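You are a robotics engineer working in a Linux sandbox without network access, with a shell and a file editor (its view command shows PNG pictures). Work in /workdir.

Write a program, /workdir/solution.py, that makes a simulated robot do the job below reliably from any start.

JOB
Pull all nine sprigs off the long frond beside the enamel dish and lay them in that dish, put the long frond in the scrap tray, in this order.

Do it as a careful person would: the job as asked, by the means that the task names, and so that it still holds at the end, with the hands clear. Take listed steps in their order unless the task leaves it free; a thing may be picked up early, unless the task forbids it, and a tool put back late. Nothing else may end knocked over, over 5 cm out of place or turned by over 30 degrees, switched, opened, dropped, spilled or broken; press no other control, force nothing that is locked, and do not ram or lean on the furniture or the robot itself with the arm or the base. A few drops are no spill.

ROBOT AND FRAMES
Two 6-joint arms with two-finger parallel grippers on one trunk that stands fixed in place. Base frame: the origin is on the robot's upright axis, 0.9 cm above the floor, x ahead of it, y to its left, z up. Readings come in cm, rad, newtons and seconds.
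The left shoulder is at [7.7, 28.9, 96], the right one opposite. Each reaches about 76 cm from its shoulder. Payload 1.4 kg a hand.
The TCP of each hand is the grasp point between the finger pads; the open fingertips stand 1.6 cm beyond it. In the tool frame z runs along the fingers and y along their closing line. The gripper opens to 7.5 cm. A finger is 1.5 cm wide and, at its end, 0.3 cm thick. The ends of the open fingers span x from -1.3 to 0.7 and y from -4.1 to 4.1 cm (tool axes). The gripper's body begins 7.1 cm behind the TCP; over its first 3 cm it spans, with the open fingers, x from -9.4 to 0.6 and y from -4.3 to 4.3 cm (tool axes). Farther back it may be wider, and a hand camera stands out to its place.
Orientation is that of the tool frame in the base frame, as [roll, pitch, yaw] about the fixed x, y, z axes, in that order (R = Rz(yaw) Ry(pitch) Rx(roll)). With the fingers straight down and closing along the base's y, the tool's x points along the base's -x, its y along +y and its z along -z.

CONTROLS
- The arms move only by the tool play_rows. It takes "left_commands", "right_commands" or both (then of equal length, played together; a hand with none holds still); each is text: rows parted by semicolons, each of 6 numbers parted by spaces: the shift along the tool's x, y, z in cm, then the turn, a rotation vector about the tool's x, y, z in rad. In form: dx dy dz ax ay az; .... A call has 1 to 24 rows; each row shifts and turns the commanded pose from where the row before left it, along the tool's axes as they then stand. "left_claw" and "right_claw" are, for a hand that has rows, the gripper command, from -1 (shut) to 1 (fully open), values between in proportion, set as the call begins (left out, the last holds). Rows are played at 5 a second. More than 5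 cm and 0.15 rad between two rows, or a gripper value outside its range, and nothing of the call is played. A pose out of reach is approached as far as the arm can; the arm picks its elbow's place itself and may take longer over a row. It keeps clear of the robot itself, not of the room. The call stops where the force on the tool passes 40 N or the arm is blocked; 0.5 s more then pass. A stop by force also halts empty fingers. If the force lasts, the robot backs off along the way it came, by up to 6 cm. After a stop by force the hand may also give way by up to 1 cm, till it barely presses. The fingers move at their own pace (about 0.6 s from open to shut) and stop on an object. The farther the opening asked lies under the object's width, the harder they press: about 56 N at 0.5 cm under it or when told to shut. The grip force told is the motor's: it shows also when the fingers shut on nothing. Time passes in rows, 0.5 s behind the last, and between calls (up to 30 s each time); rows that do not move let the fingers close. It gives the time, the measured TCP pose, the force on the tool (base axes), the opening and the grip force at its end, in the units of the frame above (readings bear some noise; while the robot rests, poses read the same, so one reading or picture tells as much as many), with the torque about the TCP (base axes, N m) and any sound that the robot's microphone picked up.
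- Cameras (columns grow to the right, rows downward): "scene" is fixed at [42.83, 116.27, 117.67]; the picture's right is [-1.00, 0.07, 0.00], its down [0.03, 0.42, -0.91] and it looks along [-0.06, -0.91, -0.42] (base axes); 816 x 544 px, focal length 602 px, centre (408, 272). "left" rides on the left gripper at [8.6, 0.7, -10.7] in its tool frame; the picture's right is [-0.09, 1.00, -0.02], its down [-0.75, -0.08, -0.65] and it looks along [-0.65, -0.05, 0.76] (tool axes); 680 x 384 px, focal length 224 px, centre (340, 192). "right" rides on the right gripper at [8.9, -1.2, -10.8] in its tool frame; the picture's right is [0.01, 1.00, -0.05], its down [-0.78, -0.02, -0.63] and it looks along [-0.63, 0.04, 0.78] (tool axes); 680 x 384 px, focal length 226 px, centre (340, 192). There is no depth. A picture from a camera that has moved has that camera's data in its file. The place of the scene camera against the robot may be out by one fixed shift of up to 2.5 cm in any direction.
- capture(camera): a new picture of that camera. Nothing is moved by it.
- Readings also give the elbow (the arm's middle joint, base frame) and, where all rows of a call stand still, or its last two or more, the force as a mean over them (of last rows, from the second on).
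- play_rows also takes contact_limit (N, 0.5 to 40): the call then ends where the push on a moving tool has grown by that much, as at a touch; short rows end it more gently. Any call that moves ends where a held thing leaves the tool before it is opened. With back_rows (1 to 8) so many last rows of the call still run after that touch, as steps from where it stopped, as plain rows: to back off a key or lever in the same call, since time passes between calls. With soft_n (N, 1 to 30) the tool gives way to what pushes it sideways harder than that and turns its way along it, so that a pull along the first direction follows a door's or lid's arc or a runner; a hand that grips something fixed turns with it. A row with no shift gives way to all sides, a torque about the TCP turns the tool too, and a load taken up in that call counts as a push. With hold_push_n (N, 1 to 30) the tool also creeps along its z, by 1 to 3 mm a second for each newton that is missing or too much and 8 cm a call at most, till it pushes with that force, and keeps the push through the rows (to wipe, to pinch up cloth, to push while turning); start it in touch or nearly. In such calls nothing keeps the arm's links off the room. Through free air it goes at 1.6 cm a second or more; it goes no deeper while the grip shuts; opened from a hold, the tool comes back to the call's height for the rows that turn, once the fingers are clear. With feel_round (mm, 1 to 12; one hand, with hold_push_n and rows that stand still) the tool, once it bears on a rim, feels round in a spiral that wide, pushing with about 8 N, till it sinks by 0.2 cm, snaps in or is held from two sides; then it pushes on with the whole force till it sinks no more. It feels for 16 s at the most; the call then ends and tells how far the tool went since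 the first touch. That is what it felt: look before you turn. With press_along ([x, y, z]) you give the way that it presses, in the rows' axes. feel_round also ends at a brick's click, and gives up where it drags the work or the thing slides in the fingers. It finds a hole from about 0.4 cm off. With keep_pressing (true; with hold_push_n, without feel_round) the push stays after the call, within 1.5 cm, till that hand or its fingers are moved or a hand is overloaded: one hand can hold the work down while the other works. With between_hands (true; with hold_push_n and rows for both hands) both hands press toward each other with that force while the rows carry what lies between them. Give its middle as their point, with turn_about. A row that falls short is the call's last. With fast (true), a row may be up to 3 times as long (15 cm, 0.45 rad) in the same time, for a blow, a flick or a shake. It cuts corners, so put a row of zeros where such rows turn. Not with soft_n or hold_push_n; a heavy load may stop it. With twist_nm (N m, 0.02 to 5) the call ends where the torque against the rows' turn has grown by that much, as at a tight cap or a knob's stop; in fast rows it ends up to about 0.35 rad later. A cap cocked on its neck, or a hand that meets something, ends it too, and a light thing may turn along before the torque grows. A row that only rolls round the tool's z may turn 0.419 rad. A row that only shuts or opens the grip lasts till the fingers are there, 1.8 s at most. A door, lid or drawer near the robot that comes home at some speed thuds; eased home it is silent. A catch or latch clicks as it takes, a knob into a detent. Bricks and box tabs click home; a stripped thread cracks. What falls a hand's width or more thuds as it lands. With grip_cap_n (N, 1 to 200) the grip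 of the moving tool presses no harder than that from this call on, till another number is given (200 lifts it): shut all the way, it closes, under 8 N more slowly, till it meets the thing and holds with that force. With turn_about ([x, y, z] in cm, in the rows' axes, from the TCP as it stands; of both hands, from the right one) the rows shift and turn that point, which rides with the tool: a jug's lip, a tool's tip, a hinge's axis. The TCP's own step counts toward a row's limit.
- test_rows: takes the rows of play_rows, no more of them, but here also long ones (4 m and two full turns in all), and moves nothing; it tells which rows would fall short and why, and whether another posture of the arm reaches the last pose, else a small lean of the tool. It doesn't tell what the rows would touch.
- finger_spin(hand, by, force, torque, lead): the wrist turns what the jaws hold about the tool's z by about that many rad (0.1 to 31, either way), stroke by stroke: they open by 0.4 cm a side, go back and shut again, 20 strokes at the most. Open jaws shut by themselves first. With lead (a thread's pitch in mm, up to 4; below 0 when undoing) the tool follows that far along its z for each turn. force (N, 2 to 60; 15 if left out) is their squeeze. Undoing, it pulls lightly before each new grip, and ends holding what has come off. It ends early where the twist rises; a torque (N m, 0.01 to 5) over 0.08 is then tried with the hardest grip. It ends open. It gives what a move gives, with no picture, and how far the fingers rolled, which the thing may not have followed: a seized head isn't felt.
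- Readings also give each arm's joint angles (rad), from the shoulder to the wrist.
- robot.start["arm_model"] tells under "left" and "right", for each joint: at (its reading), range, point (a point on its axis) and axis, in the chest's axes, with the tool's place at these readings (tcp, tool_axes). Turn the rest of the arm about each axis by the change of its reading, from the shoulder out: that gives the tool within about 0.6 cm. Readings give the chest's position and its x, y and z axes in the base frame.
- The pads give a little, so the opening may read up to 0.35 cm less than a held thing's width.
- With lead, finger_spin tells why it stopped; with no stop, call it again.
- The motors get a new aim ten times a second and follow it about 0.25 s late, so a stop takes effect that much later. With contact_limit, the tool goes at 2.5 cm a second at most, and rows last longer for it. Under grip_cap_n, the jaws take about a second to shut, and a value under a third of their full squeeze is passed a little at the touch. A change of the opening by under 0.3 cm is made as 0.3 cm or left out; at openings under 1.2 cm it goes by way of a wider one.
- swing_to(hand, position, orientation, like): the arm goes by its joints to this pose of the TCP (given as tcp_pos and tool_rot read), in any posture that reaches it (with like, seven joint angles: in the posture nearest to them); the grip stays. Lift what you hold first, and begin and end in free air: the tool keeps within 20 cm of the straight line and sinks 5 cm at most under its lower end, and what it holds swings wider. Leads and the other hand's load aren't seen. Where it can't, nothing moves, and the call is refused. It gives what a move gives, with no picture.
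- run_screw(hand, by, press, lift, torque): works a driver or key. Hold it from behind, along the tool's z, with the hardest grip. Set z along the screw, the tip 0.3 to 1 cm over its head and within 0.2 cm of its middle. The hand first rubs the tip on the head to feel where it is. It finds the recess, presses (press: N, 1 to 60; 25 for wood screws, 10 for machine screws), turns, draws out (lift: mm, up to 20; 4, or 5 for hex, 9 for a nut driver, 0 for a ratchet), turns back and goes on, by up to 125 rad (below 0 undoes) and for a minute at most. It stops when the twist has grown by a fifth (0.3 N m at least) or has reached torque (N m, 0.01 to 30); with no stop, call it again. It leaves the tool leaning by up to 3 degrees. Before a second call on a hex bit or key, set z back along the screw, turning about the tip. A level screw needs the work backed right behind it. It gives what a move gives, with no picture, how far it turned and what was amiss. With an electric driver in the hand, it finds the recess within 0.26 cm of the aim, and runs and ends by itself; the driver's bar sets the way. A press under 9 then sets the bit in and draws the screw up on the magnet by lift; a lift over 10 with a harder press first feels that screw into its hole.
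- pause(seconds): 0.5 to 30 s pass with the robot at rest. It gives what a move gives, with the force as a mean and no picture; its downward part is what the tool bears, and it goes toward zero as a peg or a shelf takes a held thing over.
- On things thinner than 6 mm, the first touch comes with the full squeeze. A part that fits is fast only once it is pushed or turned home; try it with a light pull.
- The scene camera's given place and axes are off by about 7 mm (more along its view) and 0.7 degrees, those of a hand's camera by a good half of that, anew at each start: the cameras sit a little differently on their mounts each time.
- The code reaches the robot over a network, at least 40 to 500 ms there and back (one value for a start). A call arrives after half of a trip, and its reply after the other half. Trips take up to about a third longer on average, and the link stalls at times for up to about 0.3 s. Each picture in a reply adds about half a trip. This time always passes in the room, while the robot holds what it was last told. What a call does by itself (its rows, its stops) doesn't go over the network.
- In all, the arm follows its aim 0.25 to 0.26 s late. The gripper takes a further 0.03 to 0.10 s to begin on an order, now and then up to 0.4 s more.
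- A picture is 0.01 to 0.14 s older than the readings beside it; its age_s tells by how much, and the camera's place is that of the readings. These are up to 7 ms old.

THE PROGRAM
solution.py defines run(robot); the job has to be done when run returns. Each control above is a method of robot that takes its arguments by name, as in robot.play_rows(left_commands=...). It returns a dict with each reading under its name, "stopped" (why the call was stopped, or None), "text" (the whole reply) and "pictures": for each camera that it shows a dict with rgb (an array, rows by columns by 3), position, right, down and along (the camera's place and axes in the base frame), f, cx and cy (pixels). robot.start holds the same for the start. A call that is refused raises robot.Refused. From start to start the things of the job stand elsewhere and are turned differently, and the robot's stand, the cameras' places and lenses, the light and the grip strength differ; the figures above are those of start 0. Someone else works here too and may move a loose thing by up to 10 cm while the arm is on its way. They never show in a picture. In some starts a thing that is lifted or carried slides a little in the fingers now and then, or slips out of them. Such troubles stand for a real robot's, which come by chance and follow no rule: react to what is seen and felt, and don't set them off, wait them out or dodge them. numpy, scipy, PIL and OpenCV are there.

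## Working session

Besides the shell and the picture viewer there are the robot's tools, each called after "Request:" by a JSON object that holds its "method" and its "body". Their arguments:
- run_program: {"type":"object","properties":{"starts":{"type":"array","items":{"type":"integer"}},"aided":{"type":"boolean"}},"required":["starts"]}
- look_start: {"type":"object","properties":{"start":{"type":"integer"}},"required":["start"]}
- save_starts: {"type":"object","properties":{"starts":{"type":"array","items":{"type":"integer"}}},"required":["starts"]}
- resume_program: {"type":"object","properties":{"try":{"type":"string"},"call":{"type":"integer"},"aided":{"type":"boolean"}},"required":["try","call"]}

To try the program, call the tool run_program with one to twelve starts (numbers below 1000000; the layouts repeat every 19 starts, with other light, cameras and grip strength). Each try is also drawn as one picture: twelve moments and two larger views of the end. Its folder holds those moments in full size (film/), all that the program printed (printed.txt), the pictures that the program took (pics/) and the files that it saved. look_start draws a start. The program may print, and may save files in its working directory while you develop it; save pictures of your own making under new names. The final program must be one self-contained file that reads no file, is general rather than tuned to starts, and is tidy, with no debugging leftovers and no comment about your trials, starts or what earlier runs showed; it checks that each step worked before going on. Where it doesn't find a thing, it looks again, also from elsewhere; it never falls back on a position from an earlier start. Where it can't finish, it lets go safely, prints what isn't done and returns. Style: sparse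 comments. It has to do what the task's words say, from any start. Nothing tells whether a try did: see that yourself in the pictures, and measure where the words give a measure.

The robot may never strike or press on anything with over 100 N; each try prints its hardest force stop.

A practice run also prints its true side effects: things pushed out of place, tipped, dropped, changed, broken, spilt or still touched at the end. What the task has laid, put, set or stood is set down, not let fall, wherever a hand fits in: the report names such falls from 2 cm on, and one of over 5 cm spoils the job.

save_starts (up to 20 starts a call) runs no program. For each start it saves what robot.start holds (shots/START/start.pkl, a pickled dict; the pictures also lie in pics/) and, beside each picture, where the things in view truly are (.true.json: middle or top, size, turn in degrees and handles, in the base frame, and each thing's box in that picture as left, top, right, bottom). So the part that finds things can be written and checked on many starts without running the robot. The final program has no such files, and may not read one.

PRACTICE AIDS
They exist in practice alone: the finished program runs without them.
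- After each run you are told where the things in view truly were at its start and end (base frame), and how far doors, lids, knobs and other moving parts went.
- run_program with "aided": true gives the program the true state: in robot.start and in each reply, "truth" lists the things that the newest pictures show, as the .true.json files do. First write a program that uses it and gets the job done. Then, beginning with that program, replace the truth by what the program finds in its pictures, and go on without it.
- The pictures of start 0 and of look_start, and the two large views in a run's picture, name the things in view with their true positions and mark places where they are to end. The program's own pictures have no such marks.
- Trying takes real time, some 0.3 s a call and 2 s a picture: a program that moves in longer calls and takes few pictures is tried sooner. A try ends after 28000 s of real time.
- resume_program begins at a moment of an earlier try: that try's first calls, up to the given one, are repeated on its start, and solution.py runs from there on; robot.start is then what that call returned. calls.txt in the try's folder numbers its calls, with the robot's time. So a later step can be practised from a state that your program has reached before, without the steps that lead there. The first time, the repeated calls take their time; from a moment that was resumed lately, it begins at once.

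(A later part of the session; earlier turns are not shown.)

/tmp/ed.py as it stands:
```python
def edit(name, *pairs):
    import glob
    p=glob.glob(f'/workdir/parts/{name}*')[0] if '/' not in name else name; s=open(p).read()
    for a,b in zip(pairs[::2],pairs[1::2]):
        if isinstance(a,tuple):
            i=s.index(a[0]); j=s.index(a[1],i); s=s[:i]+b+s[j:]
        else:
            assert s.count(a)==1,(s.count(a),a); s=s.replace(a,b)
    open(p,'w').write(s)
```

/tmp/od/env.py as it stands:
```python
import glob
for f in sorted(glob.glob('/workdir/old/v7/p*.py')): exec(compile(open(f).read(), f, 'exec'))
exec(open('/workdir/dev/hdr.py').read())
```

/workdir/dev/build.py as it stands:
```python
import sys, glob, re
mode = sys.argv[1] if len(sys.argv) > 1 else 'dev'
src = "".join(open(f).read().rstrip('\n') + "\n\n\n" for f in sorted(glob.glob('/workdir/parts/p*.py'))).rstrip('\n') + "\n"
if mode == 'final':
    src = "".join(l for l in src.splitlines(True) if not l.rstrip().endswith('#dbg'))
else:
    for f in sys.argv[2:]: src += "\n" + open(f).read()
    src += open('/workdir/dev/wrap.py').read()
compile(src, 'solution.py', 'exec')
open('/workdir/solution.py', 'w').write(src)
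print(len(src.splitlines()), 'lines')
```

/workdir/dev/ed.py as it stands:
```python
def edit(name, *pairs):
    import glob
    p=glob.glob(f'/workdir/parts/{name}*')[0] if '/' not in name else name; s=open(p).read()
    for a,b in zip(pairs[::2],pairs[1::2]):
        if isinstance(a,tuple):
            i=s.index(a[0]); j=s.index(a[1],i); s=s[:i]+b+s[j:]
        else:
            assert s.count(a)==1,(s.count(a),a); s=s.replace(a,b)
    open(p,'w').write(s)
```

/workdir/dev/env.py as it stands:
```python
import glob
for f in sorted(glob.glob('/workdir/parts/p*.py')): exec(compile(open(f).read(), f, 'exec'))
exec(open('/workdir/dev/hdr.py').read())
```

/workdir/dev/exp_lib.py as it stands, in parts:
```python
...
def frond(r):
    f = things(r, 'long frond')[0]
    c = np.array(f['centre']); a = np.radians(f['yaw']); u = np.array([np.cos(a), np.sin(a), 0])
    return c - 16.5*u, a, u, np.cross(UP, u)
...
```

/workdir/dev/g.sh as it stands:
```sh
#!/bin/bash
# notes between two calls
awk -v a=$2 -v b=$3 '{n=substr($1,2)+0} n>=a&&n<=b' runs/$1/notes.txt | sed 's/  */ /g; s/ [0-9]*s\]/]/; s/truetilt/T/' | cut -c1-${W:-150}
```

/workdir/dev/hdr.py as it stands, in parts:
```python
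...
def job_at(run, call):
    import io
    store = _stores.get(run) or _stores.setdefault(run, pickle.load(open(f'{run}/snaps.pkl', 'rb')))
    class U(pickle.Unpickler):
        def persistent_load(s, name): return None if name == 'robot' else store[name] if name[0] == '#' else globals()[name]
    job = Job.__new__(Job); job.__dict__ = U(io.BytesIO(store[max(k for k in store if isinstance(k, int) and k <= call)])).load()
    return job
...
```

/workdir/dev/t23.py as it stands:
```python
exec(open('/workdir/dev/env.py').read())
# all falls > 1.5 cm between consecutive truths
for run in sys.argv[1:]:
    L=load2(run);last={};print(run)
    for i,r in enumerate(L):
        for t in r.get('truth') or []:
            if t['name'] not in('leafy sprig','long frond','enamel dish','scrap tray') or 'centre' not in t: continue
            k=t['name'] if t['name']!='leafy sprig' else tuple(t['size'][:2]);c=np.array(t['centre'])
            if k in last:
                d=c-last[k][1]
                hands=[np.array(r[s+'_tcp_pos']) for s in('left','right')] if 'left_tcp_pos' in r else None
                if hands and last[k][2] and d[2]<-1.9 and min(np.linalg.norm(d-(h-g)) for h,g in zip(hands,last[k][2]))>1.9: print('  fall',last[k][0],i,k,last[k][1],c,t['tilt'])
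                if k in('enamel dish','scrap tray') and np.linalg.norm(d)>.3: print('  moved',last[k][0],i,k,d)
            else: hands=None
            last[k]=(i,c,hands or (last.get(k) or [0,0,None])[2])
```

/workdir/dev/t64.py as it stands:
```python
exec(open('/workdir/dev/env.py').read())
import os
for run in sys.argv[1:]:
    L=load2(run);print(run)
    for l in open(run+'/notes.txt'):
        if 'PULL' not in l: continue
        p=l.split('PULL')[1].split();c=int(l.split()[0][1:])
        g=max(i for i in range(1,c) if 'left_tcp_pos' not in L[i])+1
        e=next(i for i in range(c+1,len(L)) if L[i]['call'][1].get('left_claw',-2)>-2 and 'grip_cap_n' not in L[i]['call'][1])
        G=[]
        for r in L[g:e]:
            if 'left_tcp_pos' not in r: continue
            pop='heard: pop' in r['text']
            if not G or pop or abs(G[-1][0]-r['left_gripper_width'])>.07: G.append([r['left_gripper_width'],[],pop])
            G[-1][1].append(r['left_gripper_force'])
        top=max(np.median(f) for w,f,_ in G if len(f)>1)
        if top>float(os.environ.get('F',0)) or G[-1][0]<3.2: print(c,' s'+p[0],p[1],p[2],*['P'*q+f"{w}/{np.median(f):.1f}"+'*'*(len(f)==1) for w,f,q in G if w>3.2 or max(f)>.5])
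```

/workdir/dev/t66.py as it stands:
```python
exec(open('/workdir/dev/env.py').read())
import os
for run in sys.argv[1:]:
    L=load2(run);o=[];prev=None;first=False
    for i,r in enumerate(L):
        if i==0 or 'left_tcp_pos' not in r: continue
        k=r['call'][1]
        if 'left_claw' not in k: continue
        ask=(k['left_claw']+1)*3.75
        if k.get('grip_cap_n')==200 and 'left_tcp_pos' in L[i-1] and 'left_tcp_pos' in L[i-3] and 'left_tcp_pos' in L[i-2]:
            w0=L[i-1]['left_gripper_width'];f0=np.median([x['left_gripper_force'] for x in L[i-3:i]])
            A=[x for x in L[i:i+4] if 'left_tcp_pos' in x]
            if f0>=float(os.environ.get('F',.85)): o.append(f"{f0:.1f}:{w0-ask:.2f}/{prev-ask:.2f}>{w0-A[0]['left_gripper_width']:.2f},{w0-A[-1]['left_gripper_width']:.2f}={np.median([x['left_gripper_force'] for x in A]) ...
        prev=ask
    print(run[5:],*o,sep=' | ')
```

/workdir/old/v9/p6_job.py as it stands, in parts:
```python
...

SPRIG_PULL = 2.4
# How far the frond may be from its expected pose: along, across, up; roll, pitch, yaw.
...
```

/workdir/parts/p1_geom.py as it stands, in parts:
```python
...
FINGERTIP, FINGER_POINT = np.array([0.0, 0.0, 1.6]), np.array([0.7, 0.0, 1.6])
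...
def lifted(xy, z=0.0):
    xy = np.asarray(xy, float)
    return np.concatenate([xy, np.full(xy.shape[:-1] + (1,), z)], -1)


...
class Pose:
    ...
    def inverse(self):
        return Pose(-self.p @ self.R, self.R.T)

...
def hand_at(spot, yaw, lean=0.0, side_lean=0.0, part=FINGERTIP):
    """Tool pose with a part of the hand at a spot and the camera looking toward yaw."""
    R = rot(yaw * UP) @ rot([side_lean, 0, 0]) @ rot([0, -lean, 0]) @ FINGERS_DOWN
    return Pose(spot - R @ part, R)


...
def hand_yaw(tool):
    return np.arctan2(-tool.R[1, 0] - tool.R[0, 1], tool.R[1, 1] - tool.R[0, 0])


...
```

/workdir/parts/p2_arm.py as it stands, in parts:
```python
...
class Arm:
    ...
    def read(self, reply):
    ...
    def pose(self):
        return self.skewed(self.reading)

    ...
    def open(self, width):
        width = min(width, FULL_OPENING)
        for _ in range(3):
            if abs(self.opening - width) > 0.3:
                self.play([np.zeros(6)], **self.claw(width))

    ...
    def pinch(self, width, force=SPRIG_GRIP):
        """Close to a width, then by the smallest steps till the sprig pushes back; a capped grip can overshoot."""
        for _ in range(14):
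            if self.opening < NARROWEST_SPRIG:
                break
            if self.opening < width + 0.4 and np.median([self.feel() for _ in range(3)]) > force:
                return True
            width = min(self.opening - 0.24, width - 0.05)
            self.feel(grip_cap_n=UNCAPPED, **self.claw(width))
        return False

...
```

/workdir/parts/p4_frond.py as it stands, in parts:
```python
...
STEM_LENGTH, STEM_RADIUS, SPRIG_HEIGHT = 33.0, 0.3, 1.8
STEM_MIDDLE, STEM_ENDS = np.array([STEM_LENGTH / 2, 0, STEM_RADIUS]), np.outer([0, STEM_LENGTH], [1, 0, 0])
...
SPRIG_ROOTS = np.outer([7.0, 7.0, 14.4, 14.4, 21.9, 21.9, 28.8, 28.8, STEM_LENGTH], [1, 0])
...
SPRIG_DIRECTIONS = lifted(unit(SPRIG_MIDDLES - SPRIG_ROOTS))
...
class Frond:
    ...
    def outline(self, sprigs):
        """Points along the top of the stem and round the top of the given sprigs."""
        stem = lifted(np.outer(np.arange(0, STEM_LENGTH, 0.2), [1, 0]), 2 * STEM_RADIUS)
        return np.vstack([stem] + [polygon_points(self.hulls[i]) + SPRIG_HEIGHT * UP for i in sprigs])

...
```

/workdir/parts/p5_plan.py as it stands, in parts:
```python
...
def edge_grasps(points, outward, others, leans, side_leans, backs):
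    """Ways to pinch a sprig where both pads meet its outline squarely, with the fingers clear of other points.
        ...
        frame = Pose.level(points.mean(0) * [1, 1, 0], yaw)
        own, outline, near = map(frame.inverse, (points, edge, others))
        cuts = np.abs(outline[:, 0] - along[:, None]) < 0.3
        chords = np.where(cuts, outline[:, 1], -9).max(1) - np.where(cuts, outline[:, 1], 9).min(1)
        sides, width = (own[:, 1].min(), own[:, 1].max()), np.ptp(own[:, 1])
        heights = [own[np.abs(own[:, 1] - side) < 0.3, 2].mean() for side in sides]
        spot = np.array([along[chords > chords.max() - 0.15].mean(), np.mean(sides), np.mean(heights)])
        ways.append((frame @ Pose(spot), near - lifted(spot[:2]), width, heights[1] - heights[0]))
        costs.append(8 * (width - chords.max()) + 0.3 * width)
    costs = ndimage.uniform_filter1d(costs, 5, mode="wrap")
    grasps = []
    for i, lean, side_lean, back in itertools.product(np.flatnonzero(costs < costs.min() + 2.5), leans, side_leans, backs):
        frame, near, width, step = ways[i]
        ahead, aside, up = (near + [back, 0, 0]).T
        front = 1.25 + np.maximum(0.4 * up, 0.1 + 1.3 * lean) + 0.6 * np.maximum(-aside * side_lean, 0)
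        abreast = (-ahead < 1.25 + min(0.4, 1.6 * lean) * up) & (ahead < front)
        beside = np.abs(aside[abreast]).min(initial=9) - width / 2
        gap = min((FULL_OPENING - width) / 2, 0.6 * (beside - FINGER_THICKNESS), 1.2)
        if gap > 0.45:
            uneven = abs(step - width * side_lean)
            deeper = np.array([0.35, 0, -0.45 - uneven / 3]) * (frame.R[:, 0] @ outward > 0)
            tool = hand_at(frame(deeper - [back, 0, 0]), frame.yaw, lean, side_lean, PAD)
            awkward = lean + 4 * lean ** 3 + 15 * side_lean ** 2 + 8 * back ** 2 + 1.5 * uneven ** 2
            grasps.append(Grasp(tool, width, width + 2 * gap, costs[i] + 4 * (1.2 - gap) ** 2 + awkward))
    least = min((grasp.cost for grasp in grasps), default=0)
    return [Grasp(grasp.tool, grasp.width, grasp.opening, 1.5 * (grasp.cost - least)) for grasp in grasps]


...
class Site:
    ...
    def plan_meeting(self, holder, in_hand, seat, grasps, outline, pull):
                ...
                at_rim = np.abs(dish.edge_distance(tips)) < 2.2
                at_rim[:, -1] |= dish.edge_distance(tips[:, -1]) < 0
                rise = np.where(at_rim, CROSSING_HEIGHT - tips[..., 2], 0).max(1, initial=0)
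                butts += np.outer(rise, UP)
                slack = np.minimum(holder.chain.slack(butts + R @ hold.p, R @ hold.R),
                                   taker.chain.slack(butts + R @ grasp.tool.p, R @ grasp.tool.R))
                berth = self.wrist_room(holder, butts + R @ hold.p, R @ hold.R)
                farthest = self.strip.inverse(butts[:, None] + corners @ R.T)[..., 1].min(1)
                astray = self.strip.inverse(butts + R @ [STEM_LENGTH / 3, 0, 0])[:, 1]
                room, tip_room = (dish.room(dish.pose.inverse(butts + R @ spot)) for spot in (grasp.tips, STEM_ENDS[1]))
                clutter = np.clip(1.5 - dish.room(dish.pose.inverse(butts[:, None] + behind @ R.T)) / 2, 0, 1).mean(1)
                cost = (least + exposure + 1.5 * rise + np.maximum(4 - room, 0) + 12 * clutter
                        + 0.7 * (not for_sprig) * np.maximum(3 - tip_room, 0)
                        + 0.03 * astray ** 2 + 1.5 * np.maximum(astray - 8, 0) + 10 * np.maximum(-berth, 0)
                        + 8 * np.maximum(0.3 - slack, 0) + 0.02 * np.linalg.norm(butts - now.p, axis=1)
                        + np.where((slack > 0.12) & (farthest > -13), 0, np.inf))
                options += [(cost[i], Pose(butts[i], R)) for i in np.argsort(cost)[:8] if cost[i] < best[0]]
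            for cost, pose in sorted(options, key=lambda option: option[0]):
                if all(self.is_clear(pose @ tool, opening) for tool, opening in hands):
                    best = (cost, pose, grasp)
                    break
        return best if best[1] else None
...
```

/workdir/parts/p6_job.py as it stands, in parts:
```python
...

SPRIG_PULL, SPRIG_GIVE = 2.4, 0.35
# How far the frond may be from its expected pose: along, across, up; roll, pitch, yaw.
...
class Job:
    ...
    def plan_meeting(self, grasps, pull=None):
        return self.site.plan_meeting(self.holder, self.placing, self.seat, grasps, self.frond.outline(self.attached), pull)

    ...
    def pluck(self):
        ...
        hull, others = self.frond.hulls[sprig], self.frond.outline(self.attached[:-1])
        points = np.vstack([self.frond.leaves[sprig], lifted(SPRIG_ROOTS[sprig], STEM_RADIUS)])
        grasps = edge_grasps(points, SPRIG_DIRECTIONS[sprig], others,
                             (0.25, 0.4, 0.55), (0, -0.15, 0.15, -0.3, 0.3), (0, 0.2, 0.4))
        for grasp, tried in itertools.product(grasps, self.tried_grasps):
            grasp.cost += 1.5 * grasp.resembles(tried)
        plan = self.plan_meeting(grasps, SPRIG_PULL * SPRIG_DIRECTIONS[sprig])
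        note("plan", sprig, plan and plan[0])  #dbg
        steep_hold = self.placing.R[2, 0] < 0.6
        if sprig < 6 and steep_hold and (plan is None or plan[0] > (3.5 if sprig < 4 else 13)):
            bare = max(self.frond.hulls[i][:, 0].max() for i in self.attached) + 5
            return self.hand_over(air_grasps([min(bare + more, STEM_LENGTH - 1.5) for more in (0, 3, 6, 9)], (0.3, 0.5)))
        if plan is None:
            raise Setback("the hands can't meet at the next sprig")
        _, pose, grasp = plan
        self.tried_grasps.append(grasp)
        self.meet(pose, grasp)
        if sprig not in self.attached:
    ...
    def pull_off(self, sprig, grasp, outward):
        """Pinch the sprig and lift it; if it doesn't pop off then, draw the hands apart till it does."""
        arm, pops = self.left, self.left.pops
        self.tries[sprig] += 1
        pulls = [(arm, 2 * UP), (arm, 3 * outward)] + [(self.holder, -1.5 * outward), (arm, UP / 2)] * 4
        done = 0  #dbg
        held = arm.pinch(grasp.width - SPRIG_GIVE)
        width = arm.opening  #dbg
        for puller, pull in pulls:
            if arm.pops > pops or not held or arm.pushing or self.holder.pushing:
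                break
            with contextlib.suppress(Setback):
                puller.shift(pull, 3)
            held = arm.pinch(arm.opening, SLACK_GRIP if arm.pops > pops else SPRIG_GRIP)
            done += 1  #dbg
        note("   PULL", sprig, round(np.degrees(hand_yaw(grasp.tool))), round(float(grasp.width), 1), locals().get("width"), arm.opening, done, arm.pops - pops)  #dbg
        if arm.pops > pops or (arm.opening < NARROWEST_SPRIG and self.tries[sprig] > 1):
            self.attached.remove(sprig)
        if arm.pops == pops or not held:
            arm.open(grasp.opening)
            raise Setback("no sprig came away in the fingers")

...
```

View /workdir/v/a.png

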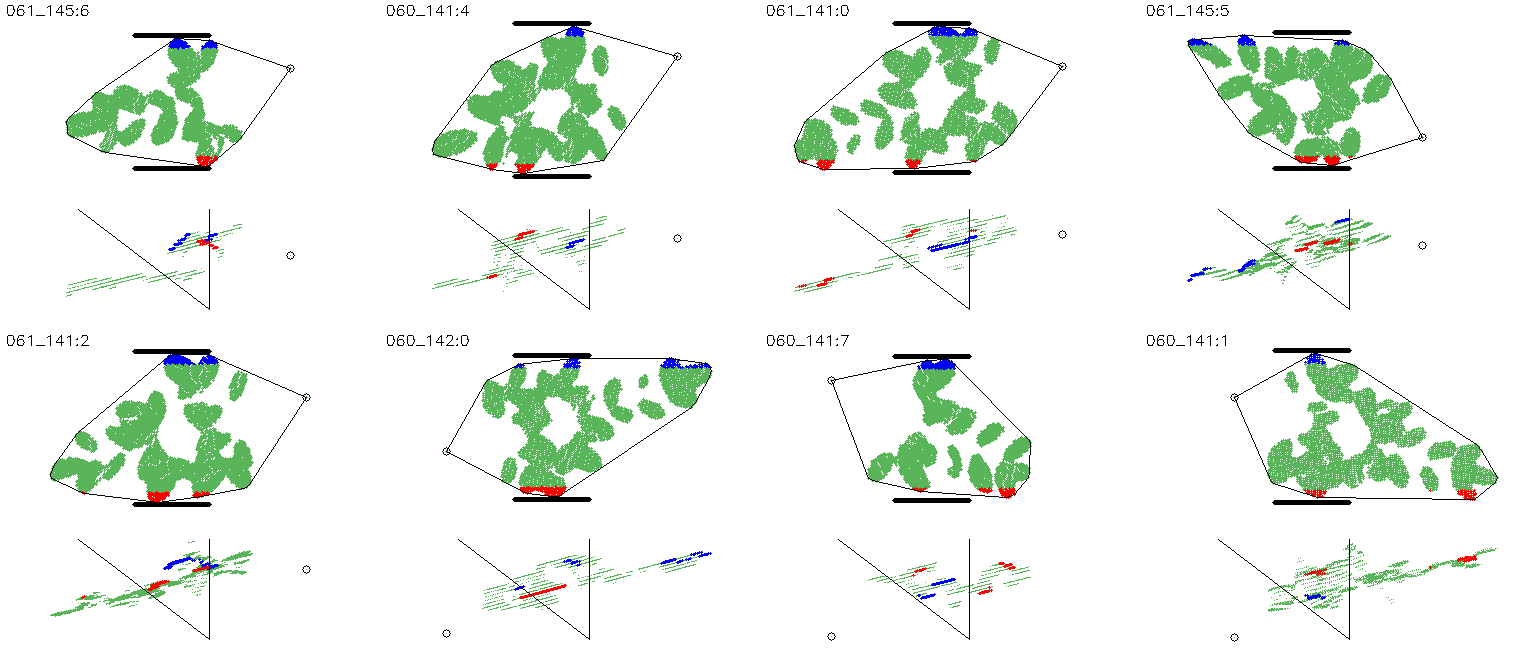

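```bash
cd /workdir; grep -E "pick|plan|MEET|width" runs/061_start149/notes.txt | sed 's/  */ /g; s/ [0-9]*s\]/]/' | cut -c1-150 | grep -vE "MEET left \[[5-8]\]" | head -22; grep -n "def " dev/hdr.py | cut -c1-120; grep -l thaw dev/*.py
```

```text
[35] plane [0.45 0.64] -0.16 216 0.21
[35] == pick_up_frond
[35] pick right [2.1 0. 0.68] [ 0.52 0. -0.85]
[55] width 0.51
[65] plan 8 0.29
[104] plan 7 0.32
[154] plan 6 0.45
[191] plan 5 0.95
[229] plan 4 2.15
[229] MEET left [4] cost 0.31 at [-7.5 4.5 3.34] 108.74 tips [24.47 -3.71 -1.26] -75.0 [-0.25 0. ] w 5.28 7.29
[280] plan 3 1.39
[280] MEET left [3] cost 0.0 at [-7.5 4.5 4.47] 102.74 tips [16.52 3.33 -0.56] -110.0 [-0.25 0. ] w 4.75 7.15
[316] plan 2 2.46
[316] MEET left [2] cost 0.17 at [-9. 0. 3.4] 102.74 tips [16.48 -3.81 -1.2 ] -68.92 [-0.24 -0.15] w 5.05 7.28
[355] plan 1 None
[357] plan 1 None
[359] plan 1 None
[361] plan 1 None
[363] plan 1 None
[365] plan 1 None
3:def note(*a): print(*[np.round(x, 2) if isinstance(x, (float, np.floating)) else x for x in a])
4:def load(path):
9:def things(r, name): return [x for x in r['truth'] if x['name'] == name]
10:def true_frond(r):
14:    def __init__(s, start): s.start = start
15:def view_of(arm, r):
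17:def u8(x, lo, hi):
19:def sheet(ims, cols, path='v/a.png', scale=1):
25:def load2(path):
28:def with_pics(path, i, r):
34:    def __init__(s, path, upto=10**9):
36:    def __getattr__(s, name):
37:        def call(**kw):
43:def load_sights(path):
46:    def views(s):
53:def overlay(v, F, pose, sprigs, color=(0, 0, 255), k=2):
61:def job_at(run, call):
65:        def persistent_load(s, name): return None if name == 'robot' else store[name] if name[0] == '#' else globals(
68:def view_at(job, L, call):
73:def truth_at(L, call, name):
dev/t47.py
dev/t48.py
dev/t49.py
dev/wrap.py
```

```bash
cd /workdir; python3 - <<'E'
exec(open('/workdir/dev/env.py').read())
np.set_printoptions(precision=2,suppress=True)
for c in (105,230,281,317,357):
    job=job_at('runs/061_start149',c);h=job.placing.inverse
    print(c,job.placing.R[2,0].round(2),h(FINGERTIP),h.R[:,2],job.seat.R[:,2])
E
grep -h "pick right" runs/06*/notes.txt | sed 's/  */ /g' | cut -d']' -f2-
```

```text
105 0.53 [ 2.7  -1.01  0.63] [ 0.53  0.05 -0.84] [ 0.52  0.   -0.85]
230 0.53 [ 2.63 -0.47  0.85] [ 0.53  0.04 -0.85] [ 0.52  0.   -0.85]
281 0.55 [ 2.33 -0.9   0.64] [ 0.55  0.03 -0.84] [ 0.52  0.   -0.85]
317 0.53 [ 2.86 -0.29  0.84] [ 0.53  0.03 -0.85] [ 0.52  0.   -0.85]
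357 0.63 [ 2.69 -1.83  0.28] [ 0.63  0.04 -0.78] [ 0.52  0.   -0.85]
 pick right [2.1 0. 0.13] [ 0.1 0. -1. ]
 pick right [2.1 0. 0.68] [ 0.52 0. -0.85]
 pick right [2.1 0. 0.68] [ 0.52 0. -0.85]
 pick right [2.1 0. 0.68] [ 0.52 0. -0.85]
 pick right [2.1 0. 0.13] [ 0.1 0. -1. ]
 pick right [2.1 0. 0.19] [ 0.15 0. -0.99]
 pick right [2.1 0. 0.13] [ 0.1 0. -1. ]
 pick right [2.1 0. 0.68] [ 0.52 0. -0.85]
 pick right [ 2.1 -0.01 0.21] [-0.3 -0.08 -0.95]
 pick right [2.1 0. 0.24] [-0.34 -0. -0.94]
 pick right [2.1 0. 0.68] [ 0.52 0. -0.85]
 pick right [2.1 0. 0.68] [ 0.52 0. -0.85]
```

```bash
cd /workdir; cat > /tmp/e.py <<'E'
exec(open('/workdir/dev/ed.py').read())
edit('p2','width = min(self.opening - 0.24, width - 0.05)','width = min(self.opening - 0.2, width - 0.015)',
 '''for _ in range(14):
            if self.opening < NARROWEST''','''for _ in range(18):
            if self.opening < NARROWEST''')
edit('p6',
'SPRIG_PULL, SPRIG_GIVE = 2.4, 0.35','SPRIG_PULL = 2.4',
'held = arm.pinch(grasp.width - SPRIG_GIVE)\n','held = arm.pinch(grasp.width + 0.2)\n',
'''        steep_hold = self.placing.R[2, 0] < 0.6
        if sprig < 6 and steep_hold and (plan is None or plan[0] > (3.5 if sprig < 4 else 13)):''',
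'''        steep_hold = self.seat.R[0, 2] < 0.6
        if sprig < 6 and (plan is None or steep_hold and plan[0] > (3.5 if sprig < 4 else 13)):''')
edit('p5',
'''        costs.append(8 * (width - chords.max()) + 0.3 * width)''',
'''        beyond = outline[outline[:, 0] > spot[0] + 2.5, 1]
        taper = np.abs(beyond[:, None] - sides).min(initial=0.25)
        costs.append(8 * (width - chords.max()) + 0.3 * width - 5 * taper)''',
'''deeper = np.array([0.35, 0, -0.45 - uneven / 3]) * (frame.R[:, 0] @ outward > 0)
            tool = hand_at(frame(deeper - [back, 0, 0]), frame.yaw''',
'''deeper = (0.45 + uneven / 3) * (frame.R[:, 0] @ outward > 0)
            tool = hand_at(frame([-back, 0, -deeper]), frame.yaw''',
'''                astray = self.strip.inverse(butts + R @ [STEM_LENGTH / 3, 0, 0])[:, 1]
''','''                astray, brink = (self.strip.inverse(butts + R @ spot)[:, 1] for spot in (STEM_ENDS[1] / 3, grasp.tips))
''',
'''                        + 0.7 * (not for_sprig) * np.maximum(3 - tip_room, 0)
''','''                        + np.maximum(2 * (brink - 5.5) if for_sprig else 0.7 * (3 - tip_room), 0)
''')
E
python3 /tmp/e.py; grep -n "^STEM_ENDS" parts/*; cat > dev/t69.py <<'E'
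exec(open('/workdir/dev/env.py').read())
np.set_printoptions(precision=1,suppress=True)
def note(*a): pass
for run in sys.argv[1:]:
    o=[]
    for l in open(run+'/notes.txt'):
        if 'MEET left [' not in l or 'left []' in l: continue
        c=int(l.split()[0][1:]);self=job_at(run,c);sprig=int(l.split('left [')[1][0])
        self.attached=[s for s in self.attached if s<=sprig]
        others=self.frond.outline(self.attached[:-1])
        points = np.vstack([self.frond.leaves[sprig], lifted(SPRIG_ROOTS[sprig], STEM_RADIUS)])
        grasps = edge_grasps(points, SPRIG_DIRECTIONS[sprig], others,(0.25, 0.4, 0.55), (0, -0.15, 0.15, -0.3, 0.3), (0, 0.2, 0.4))
        plan = self.plan_meeting(grasps, SPRIG_PULL * SPRIG_DIRECTIONS[sprig])
        old=float(l.split('tips')[1].split(']')[1].split()[0])
        o.append(f"s{sprig} {old:.0f}>"+(f"{np.degrees(hand_yaw(plan[2].tool)):.0f} c{plan[0]:.0f} {self.dish.pose.inverse(plan[1](plan[2].tips))[:2].round().astype(int)}" if plan else 'None'))
    print(run[14:],' '.join('; '.join(o).split()))
E
python3 dev/t69.py runs/061_*
```

```text
141 s8 170>170 c0 [-9 -3]; s7 -115>-120 c0 [-9 0]; s6 -70>-65 c1 [-9 -1]; s5 -110>-110 c0 [-9 2]; s4 -70>-70 c2 [-8 0]; s3 -180>-91 c19 [-9 5]; s3 -110>-110 c0 [-9 3]; s2 -69>-64 c1 [-9 0]; s1 -105>-105 c6 [-9 4]; s0 -75>110 c9 [-9 3]
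143 s8 175>175 c0 [-9 -2]; s7 -115>-120 c0 [-9 3]; s6 -70>-65 c1 [-9 2]; s5 -110>-110 c0 [-9 2]; s4 -70>-70 c2 [0 0]; s3 -110>-110 c1 [0 2]; s2 -180>-69 c2 [-3 0]; s2 -69>109 c4 [-4 4]; s1 -98>-98 c19 [-22 5]; s0 120>120 c13 [-6 4]
144 s8 -10>175 c1 [-9 5]; s7 -120>-115 c6 [-22 6]; s6 -70>-73 c3 [-9 4]; s5 -110>-110 c11 [-24 6]; s4 -80>-85 c7 [-22 2]; s3 -180>None; s3 -110>-110 c5 [-12 6]; s2 -69>-69 c3 [-9 3]; s1 -105>-105 c14 [-27 6]; s0 -74>-64 c14 [-9 4]
145 s8 175>175 c0 [-6 3]; s7 -115>-115 c0 [-8 3]; s6 -70>115 c1 [-6 4]; s5 69>-109 c4 [-9 3]; s4 -75>99 c5 [-10 5]; s3 -180>None; s3 -110>-110 c2 [-11 4]; s2 -68>-63 c3 [-9 -2]; s1 -105>-105 c9 [-10 5]; s0 109>109 c12 [-10 4]
146 s8 175>175 c0 [-9 -2]; s7 -115>-115 c0 [-9 -2]; s6 -70>-65 c1 [-9 0]; s5 -110>-110 c0 [-9 2]; s4 -75>-75 c2 [0 0]; s3 -180>-110 c2 [0 2]; s3 -110>-110 c5 [-14 4]; s2 -69>-69 c3 [-2 0]; s1 -105>-105 c12 [-14 4]; s0 109>105 c11 [-6 4]
149 s8 175>175 c0 [-9 -3]; s7 -115>-115 c0 [-9 -4]; s6 -70>-65 c1 [-7 -3]; s5 -110>-110 c0 [-9 -2]; s4 -75>-70 c2 [-4 -2]; s3 -110>-110 c1 [-8 3]; s2 -69>-64 c2 [-9 2]
```

```bash
cd /workdir; python3 dev/build.py dev; timeout 500 python3 dev/mock.py none 16 2>&1 | tail -1; W=120 bash dev/g.sh 061_start144 520 548 | grep -vE "line_up|stem \[" | tail -12; python3 dev/t23.py runs/061_start144 | tail -5
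```

```text
1951 lines
16 in dish 9 stem -2.4 regrips 1 649s 512 calls 72 pics cpu 34 pluck/hands:1.3 lay/frond-left:0.85
[522] sight 1.0 x [0. 0. 0.] [0. 0. 0.] ERR [-0.21 -0.68 -0.61] yaw 0.6 T 3 tilt [-0.3 0.6]
[524] width 0.46
[528] == scrap_stem
[535] tray ERR [-0.12 0.65 0.01] yaw 1.4 T 0 stem ERR [ 0.37 0.7 -0.57] yaw 1.3 truetilt 23
[542] touched True 0.77
[542] stem ERR [ 0.32 0.68 -0.42] yaw 1.7 T 23
[544] == locate_frond
[546] spot 0.84 [53.82 66.58 75.4 ] -86.35
[548] sight 1.0 x [0. 0. 0.] [0. 0. 0.] ERR [ 0.64 0.84 -0.58] yaw 1.0 T 0 tilt [-0. 0.]
[548] sight 1.0 x [0. 0. 0.] [0. 0. 0.] ERR [ 0.22 0.81 -0.02] yaw 1.0 T 0 tilt [-0. -0.]
[548] located ERR [ 0.22 0.81 -0.03] yaw 1.0 T 0 in tray frame [ 16.73 -0.3 0.41 -16.27 -0.51 0.41] tray ERR [ 0.23 0.55
[548] cpu 112.41
runs/061_start144
  fall 542 543 long frond [52.7 65.9 77.8] [53.4 66.  75.7] 2
```

Request:
{"method": "run_program", "body": {"starts": [141,143,144,145,146,149], "aided": true}}

```text
start 141: the program ran to its end; ended at 866 s after 622 calls; force stops 0; side effects: none; picture: runs/062_start141/film.png
truly, at the start (base frame, cm): enamel dish middle [45.7, 20.7, 76.4], turned 96.0 degrees; leafy sprig middle [57.8, -27.8, 75.8], turned 103.0 degrees; leafy sprig middle [49.2, -30.3, 75.8], turned 103.0 degrees; leafy sprig middle [55.6, -20.6, 75.8], turned 103.0 degrees; leafy sprig middle [47.6, -22.8, 75.8], turned 103.0 degrees; leafy sprig middle [53.5, -13.1, 75.8], turned 103.0 degrees; leafy sprig middle [46.6, -14.5, 75.8], turned 103.0 degrees; leafy sprig middle [51.9, -6.7, 75.8], turned 103.0 degrees; leafy sprig middle [45.5, -7.6, 75.8], turned 103.0 degrees; leafy sprig middle [47.1, -2.0, 75.8], turned 103.0 degrees; long frond middle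 [51.8, -21.7, 75.2], turned 103.0 degrees; scrap tray top [41.8, 57.6, 75.3], turned 81.0 degrees
truly, at the end (base frame, cm): enamel dish middle [45.7, 20.7, 76.4], turned 96.0 degrees; leafy sprig middle [41.6, 14.9, 76.4], turned 165.0 degrees; leafy sprig middle [44.7, 19.9, 76.5], turned 7.0 degrees; leafy sprig middle [50.9, 23.1, 76.2], turned 149.0 degrees; leafy sprig middle [40.4, 23.3, 76.4], turned 67.0 degrees; leafy sprig middle [45.6, 27.2, 76.2], turned 127.0 degrees; leafy sprig middle [44.2, 32.0, 77.4], turned -17.0 degrees; leafy sprig middle [41.2, 28.2, 76.2], turned 94.0 degrees; leafy sprig middle [49.8, 30.7, 76.2], turned 16.0 degrees; leafy sprig middle [39.3, 32.0, 76.2], turned 152.0 degrees; long frond middle [42.8, 57.6, 75.6], turned -98.0 degrees; scrap tray top [41.5, 57.8, 75.3], turned 81.0 degrees; scrap tray middle [41.5, 57.8, 76.7], turned 81.0 degrees; moringa sprig middle [61.4, 66.8, 76.3], turned 94.0 degrees; moringa sprig middle [62.3, 68.9, 77.4], turned 94.0 degrees; moringa sprig middle [66.5, 64.7, 77.7], turned 94.0 degrees

start 143: the program ran to its end; ended at 801 s after 599 calls; force stops 0; side effects: none; picture: runs/062_start143/film.png
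truly, at the start (base frame, cm): enamel dish middle [41.2, 12.8, 77.0], turned 95.0 degrees; leafy sprig middle [42.0, -35.4, 76.4], turned 86.0 degrees; leafy sprig middle [33.0, -35.2, 76.4], turned 86.0 degrees; leafy sprig middle [42.0, -27.8, 76.4], turned 86.0 degrees; leafy sprig middle [33.7, -27.5, 76.4], turned 86.0 degrees; leafy sprig middle [42.2, -20.0, 76.4], turned 86.0 degrees; leafy sprig middle [35.1, -19.3, 76.4], turned 86.0 degrees; leafy sprig middle [42.5, -13.4, 76.4], turned 86.0 degrees; leafy sprig middle [36.1, -12.4, 76.4], turned 86.0 degrees; leafy sprig middle [39.2, -7.5, 76.4], turned 86.0 degrees; long frond middle [38.1, -27.7, 75.8], turned 86.0 degrees; scrap tray top [36.0, 49.0, 75.9], turned 95.0 degrees; steel bowl middle [68.7, 22.3, 82.0], turned 92.0 degrees; scrap tray middle [36.0, 49.0, 77.2], turned 95.0 degrees
truly, at the end (base frame, cm): enamel dish middle [41.2, 12.8, 77.0], turned 95.0 degrees; leafy sprig middle [44.2, 4.5, 76.8], turned -164.0 degrees; leafy sprig middle [37.4, 4.7, 76.8], turned 66.0 degrees; leafy sprig middle [44.4, 9.7, 76.8], turned 75.0 degrees; leafy sprig middle [37.0, 11.1, 76.8], turned 75.0 degrees; leafy sprig middle [43.9, 16.7, 76.8], turned 97.0 degrees; leafy sprig middle [36.5, 17.0, 76.8], turned 105.0 degrees; leafy sprig middle [41.2, 21.5, 76.8], turned 152.0 degrees; leafy sprig middle [45.3, 23.3, 76.8], turned 21.0 degrees; leafy sprig middle [35.5, 22.5, 76.8], turned 130.0 degrees; long frond middle [36.9, 49.5, 76.2], turned -84.0 degrees; scrap tray top [36.0, 49.2, 75.9], turned 95.0 degrees; scrap tray middle [36.0, 49.2, 77.2], turned 95.0 degrees; moringa sprig middle [56.1, 59.6, 76.8], turned 92.0 degrees; moringa sprig middle [57.0, 61.8, 77.9], turned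 92.0 degrees; moringa sprig middle [61.0, 57.4, 78.3], turned 92.0 degrees

start 144: the program ran to its end; ended at 896 s after 606 calls; force stops 0; side effects: none; picture: runs/062_start144/film.png
truly, at the start (base frame, cm): enamel dish middle [51.4, 29.6, 76.5], turned 93.0 degrees; leafy sprig middle [61.7, -18.7, 75.9], turned 110.0 degrees; leafy sprig middle [53.4, -22.2, 75.9], turned 110.0 degrees; leafy sprig middle [58.6, -11.8, 75.9], turned 110.0 degrees; leafy sprig middle [51.0, -15.0, 75.9], turned 110.0 degrees; leafy sprig middle [55.6, -4.7, 75.9], turned 110.0 degrees; leafy sprig middle [48.9, -6.9, 75.9], turned 110.0 degrees; leafy sprig middle [53.3, 1.5, 75.9], turned 110.0 degrees; leafy sprig middle [47.0, -0.2, 75.9], turned 110.0 degrees; leafy sprig middle [47.9, 5.6, 75.9], turned 110.0 degrees; long frond middle [55.0, -13.4, 75.3], turned 110.0 degrees; scrap tray top [53.1, 65.9, 75.4], turned 92.0 degrees
truly, at the end (base frame, cm): enamel dish middle [51.3, 29.4, 76.5], turned 93.0 degrees; leafy sprig middle [47.9, 24.5, 76.3], turned 34.0 degrees; leafy sprig middle [56.4, 25.5, 76.3], turned 3.0 degrees; leafy sprig middle [52.0, 29.0, 76.5], turned 156.0 degrees; leafy sprig middle [46.3, 30.7, 76.3], turned 68.0 degrees; leafy sprig middle [55.8, 32.3, 76.3], turned 66.0 degrees; leafy sprig middle [49.9, 36.2, 77.1], turned 148.0 degrees; leafy sprig middle [47.1, 18.9, 76.3], turned 124.0 degrees; leafy sprig middle [54.9, 39.3, 76.3], turned 115.0 degrees; leafy sprig middle [46.3, 39.3, 76.3], turned 142.0 degrees; long frond middle [53.5, 65.7, 75.7], turned -88.0 degrees; scrap tray top [52.8, 66.1, 75.4], turned 92.0 degrees; scrap tray middle [52.8, 66.1, 76.8], turned 92.0 degrees; moringa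 sprig middle [66.7, 75.6, 76.3], turned 96.0 degrees; moringa sprig middle [67.5, 77.8, 77.4], turned 96.0 degrees; moringa sprig middle [71.8, 73.8, 77.8], turned 96.0 degrees

start 145: the program ran to its end; ended at 838 s after 639 calls; force stops 0; side effects: none; picture: runs/062_start145/film.png
truly, at the start (base frame, cm): enamel dish middle [50.2, 8.8, 76.6], turned 90.0 degrees; leafy sprig middle [59.7, -36.3, 76.1], turned 109.0 degrees; leafy sprig middle [51.4, -39.6, 76.1], turned 109.0 degrees; leafy sprig middle [56.8, -29.3, 76.1], turned 109.0 degrees; leafy sprig middle [49.1, -32.3, 76.1], turned 109.0 degrees; leafy sprig middle [54.0, -22.1, 76.1], turned 109.0 degrees; leafy sprig middle [47.2, -24.2, 76.1], turned 109.0 degrees; leafy sprig middle [51.7, -15.9, 76.1], turned 109.0 degrees; leafy sprig middle [45.4, -17.4, 76.1], turned 109.0 degrees; leafy sprig middle [46.4, -11.7, 76.1], turned 109.0 degrees; long frond middle [53.2, -30.8, 75.4], turned 109.0 degrees; scrap tray top [54.3, 44.5, 75.5], turned 98.0 degrees
truly, at the end (base frame, cm): enamel dish middle [50.2, 8.8, 76.6], turned 90.0 degrees; leafy sprig middle [54.9, 10.8, 78.3], turned 169.0 degrees; leafy sprig middle [49.3, 3.0, 76.6], turned 61.0 degrees; leafy sprig middle [52.0, 7.5, 76.5], turned 58.0 degrees; leafy sprig middle [45.4, 10.3, 76.5], turned 51.0 degrees; leafy sprig middle [56.8, 15.6, 76.5], turned 125.0 degrees; leafy sprig middle [48.8, 15.0, 76.7], turned 130.0 degrees; leafy sprig middle [44.9, 1.6, 76.5], turned 127.0 degrees; leafy sprig middle [52.4, 18.5, 76.5], turned -12.0 degrees; leafy sprig middle [45.7, 18.5, 76.5], turned 143.0 degrees; long frond middle [54.1, 44.3, 75.8], turned -82.0 degrees; scrap tray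 top [53.9, 44.5, 75.5], turned 98.0 degrees; scrap tray middle [53.9, 44.5, 76.9], turned 98.0 degrees; moringa sprig middle [65.7, 58.7, 76.5], turned 95.0 degrees; moringa sprig middle [66.5, 60.9, 77.6], turned 95.0 degrees; moringa sprig middle [70.7, 56.7, 78.0], turned 95.0 degrees

start 146: the program ran to its end; ended at 721 s after 624 calls; force stops 0; side effects: long sprig broken; picture: runs/062_start146/film.png
truly, at the start (base frame, cm): enamel dish middle [41.7, 14.6, 76.4], turned 98.0 degrees; leafy sprig middle [43.4, -33.2, 75.8], turned 62.0 degrees; leafy sprig middle [35.3, -29.3, 75.8], turned 62.0 degrees; leafy sprig middle [46.6, -26.3, 75.8], turned 62.0 degrees; leafy sprig middle [39.1, -22.7, 75.8], turned 62.0 degrees; leafy sprig middle [49.9, -19.3, 75.8], turned 62.0 degrees; leafy sprig middle [43.8, -15.8, 75.8], turned 62.0 degrees; leafy sprig middle [53.0, -13.4, 75.8], turned 62.0 degrees; leafy sprig middle [47.6, -9.9, 75.8], turned 62.0 degrees; leafy sprig middle [52.4, -6.7, 75.8], turned 62.0 degrees; long frond middle [43.0, -24.6, 75.2], turned 62.0 degrees; scrap tray top [40.2, 57.1, 75.3], turned 82.0 degrees; steel bowl middle [69.6, 28.5, 81.4], turned 81.0 degrees
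truly, at the end (base frame, cm): enamel dish middle [41.7, 14.6, 76.4], turned 98.0 degrees; leafy sprig middle [41.9, 7.0, 76.9], turned -142.0 degrees; leafy sprig middle [37.9, 3.2, 76.2], turned 83.0 degrees; leafy sprig middle [46.3, 10.6, 76.2], turned 77.0 degrees; leafy sprig middle [39.1, 12.6, 76.2], turned 87.0 degrees; leafy sprig middle [44.1, 17.2, 76.2], turned 97.0 degrees; leafy sprig middle [37.5, 18.4, 76.2], turned 98.0 degrees; leafy sprig middle [40.9, 22.4, 76.5], turned 60.0 degrees; leafy sprig middle [43.7, 25.8, 76.2], turned 0.0 degrees; leafy sprig middle [35.8, 23.5, 76.2], turned 149.0 degrees; long frond middle [41.8, 57.3, 75.6], turned -96.0 degrees; scrap tray top [40.0, 57.3, 75.3], turned 82.0 degrees; scrap tray middle [40.0, 57.3, 76.6], turned 82.0 degrees; moringa sprig middle [57.2, 65.4, 76.2], turned 94.0 degrees; moringa sprig middle [58.0, 67.6, 77.3], turned 94.0 degrees; moringa sprig middle [62.2, 63.4, 77.7], turned 94.0 degrees

start 149: the program ran to its end; ended at 895 s after 634 calls; force stops 0; side effects: long sprig broken; long sprig broken; picture: runs/062_start149/film.png
truly, at the start (base frame, cm): enamel dish middle [42.7, 22.9, 75.5], turned 84.0 degrees; leafy sprig middle [49.9, -26.5, 74.9], turned 91.0 degrees; leafy sprig middle [41.0, -27.1, 74.9], turned 91.0 degrees; leafy sprig middle [49.3, -18.9, 74.9], turned 91.0 degrees; leafy sprig middle [41.1, -19.4, 74.9], turned 91.0 degrees; leafy sprig middle [48.8, -11.2, 74.9], turned 91.0 degrees; leafy sprig middle [41.7, -11.1, 74.9], turned 91.0 degrees; leafy sprig middle [48.6, -4.6, 74.9], turned 91.0 degrees; leafy sprig middle [42.1, -4.1, 74.9], turned 91.0 degrees; leafy sprig middle [44.8, 1.0, 74.9], turned 91.0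 degrees; long frond middle [45.4, -19.2, 74.3], turned 91.0 degrees; scrap tray top [36.5, 60.6, 74.4], turned 109.0 degrees
truly, at the end (base frame, cm): enamel dish middle [43.7, 23.6, 75.5], turned 86.0 degrees; leafy sprig middle [45.9, 15.3, 75.3], turned -166.0 degrees; leafy sprig middle [37.8, 17.9, 75.3], turned 54.0 degrees; leafy sprig middle [49.1, 20.7, 75.3], turned 118.0 degrees; leafy sprig middle [42.2, 22.2, 75.3], turned 106.0 degrees; leafy sprig middle [47.9, 26.3, 75.3], turned 78.0 degrees; leafy sprig middle [38.7, 27.9, 75.3], turned 66.0 degrees; leafy sprig middle [44.1, 31.3, 75.3], turned 140.0 degrees; leafy sprig middle [48.4, 32.3, 75.3], turned 34.0 degrees; leafy sprig middle [40.1, 34.0, 75.3], turned 137.0 degrees; long frond middle [37.1, 60.7, 74.7], turned -70.0 degrees; scrap tray top [36.2, 60.5, 74.4], turned 109.0 degrees; scrap tray middle [36.2, 60.5, 75.8], turned 109.0 degrees; moringa sprig middle [56.5, 71.0, 75.3], turned 96.0 degrees; moringa sprig middle [61.6, 69.1, 76.8], turned 96.0 degrees; moringa sprig middle [57.2, 79.4, 75.3], turned 96.0 degrees
```

```bash
cd /workdir; F=0 python3 dev/t64.py runs/062_start146 runs/062_start149 | cut -c1-120; F=3.5 python3 dev/t64.py runs/062_start14[1345] | cut -c1-130; python3 dev/t66.py runs/062_start146 runs/062_start149; for r in runs/062_*; do echo $r; grep -E "SETBACK|FAILED|FORCE|ATTACHED|STRAY|snap|thud|crack" $r/notes.txt | sed 's/  */ /g; s/ [0-9]*s\]/]/' | cut -c1-110 | head -8; done
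```

```text
runs/062_start146
91  s8 175 4.4 4.6/0.0 4.3/1.0 3.96/2.8 P3.96/2.9
142  s7 -115 4.9 5.05/0.1 4.77/0.6 4.49/1.3 P4.23/2.4
188  s6 -65 4.7 4.8/0.0 4.51/0.6 4.23/1.6 P4.23/1.2
246  s5 -110 4.6 4.8/0.1 4.51/0.4 4.21/1.0 3.94/3.8* 4.04/0.5 3.76/1.8 P3.76/1.8
296  s4 -75 5.3 5.47/0.1 5.17/0.1 4.88/0.7 4.6/1.8 P4.6/1.7
342  s3 -110 4.8 5.01/0.3 4.71/0.6 4.44/1.4 P4.42/1.2
400  s2 -69 5.1 5.29/0.2 5.01/0.6 4.72/1.2 4.54/1.6 P4.53/1.3
527  s1 -105 5.1 5.28/0.1 4.99/0.7 4.69/1.2 P4.69/0.9 4.47/0.1 4.17/0.1 3.87/0.1 3.57/0.1 3.27/0.1
560  s0 109 4.9 5.03/0.1 4.72/0.5 4.37/2.3 P4.37/1.5
runs/062_start149
94  s8 175 4.6 4.81/0.1 4.5/0.3 4.12/1.4 P4.12/1.4
144  s7 -115 4.8 5.0/0.1 4.71/0.4 4.33/1.7 P4.33/1.6
216  s6 -65 4.6 4.81/0.1 4.5/0.2 4.12/1.1 3.95/0.8 3.74/1.1 3.55/1.3 3.36/1.1 3.02/3.8 P3.0/3.2
266  s5 -110 4.5 4.69/0.1 4.41/0.3 4.12/1.4 3.78/3.5 P3.78/3.3
315  s4 -70 5.1 5.28/0.3 5.0/0.2 4.69/0.8 4.35/2.4 P4.35/2.5
369  s3 -110 4.7 4.86/0.9 4.58/0.6 4.41/1.1 4.22/0.7 3.97/2.0 P3.95/1.8
421  s2 -63 4.9 5.05/0.1 4.77/0.6 4.6/1.6 P4.58/0.9 4.24/2.7
514  s1 -100 5.1 5.3/0.2 5.0/0.1 4.71/0.7 4.54/1.0 4.18/2.7 P4.16/2.5
569  s0 109 4.9 5.07/0.1 4.79/0.1 4.5/1.3 4.33/0.8 3.95/3.5 P3.93/3.0
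runs/062_start141
222  s6 -65 4.7 4.9/0.1 4.6/0.1 4.32/0.6 4.06/2.2 P4.02/0.1 3.72/0.1 3.42/0.1
runs/062_start143
runs/062_start144
205  s6 -74 4.4 4.6/0.1 4.32/0.8 4.04/1.9 P4.02/0.1 3.72/0.1 3.42/0.1
runs/062_start145
213  s6 115 4.7 4.88/0.1 4.58/0.1 4.29/0.8 4.03/2.1 P4.05/1.7 3.7/0.1 3.39/0.1
062_start146 | 1.2:0.20/0.30>0.34,0.34=2.8 0.1s | 1.3:0.20/0.28>0.26,0.26=2.6 0.2s! | 1.2:0.20/0.30>0.27,0.17=0.7 0.0s! | 1.1:0.20/0.29>0.18,0.18=1.6 0.8s | 0.9:0.20/0.29>0.30,0.30=1.2 0.6s
062_start149 | 1.1:0.20/0.38>0.17,0.19=0.8 0.8s | 1.0:0.20/0.21>0.17,0.19=1.3 0.6s | 1.3:0.20/0.19>0.17,0.17=1.1 0.7s | 1.2:0.20/0.17>0.34,0.34=3.9 0.0s | 1.2:0.20/0.29>0.34,0.34=3.5 0.2s | 0.9:0.20/0.28>0.17,0.17=1.1 0.7s | 1.0:0.20/0.17>0.19,0.17=0.7 0.0s! | 1.1:0.20/0.17>0.27,0.27=2.0 0.3s! | 1.0:0.20/0.29>0.17,0.21=0.8 0.2s! | 1.0:0.20/0.21>0.34,0.34=3.5 0.2s
runs/062_start141
[223] SETBACK no sprig came away in the fingers
runs/062_start143
runs/062_start144
[206] SETBACK no sprig came away in the fingers
runs/062_start145
[215] HEARD play_rows heard: thud
[231] SETBACK a sprig slipped out of the hand
runs/062_start146
[528] SETBACK no sprig came away in the fingers
runs/062_start149
```

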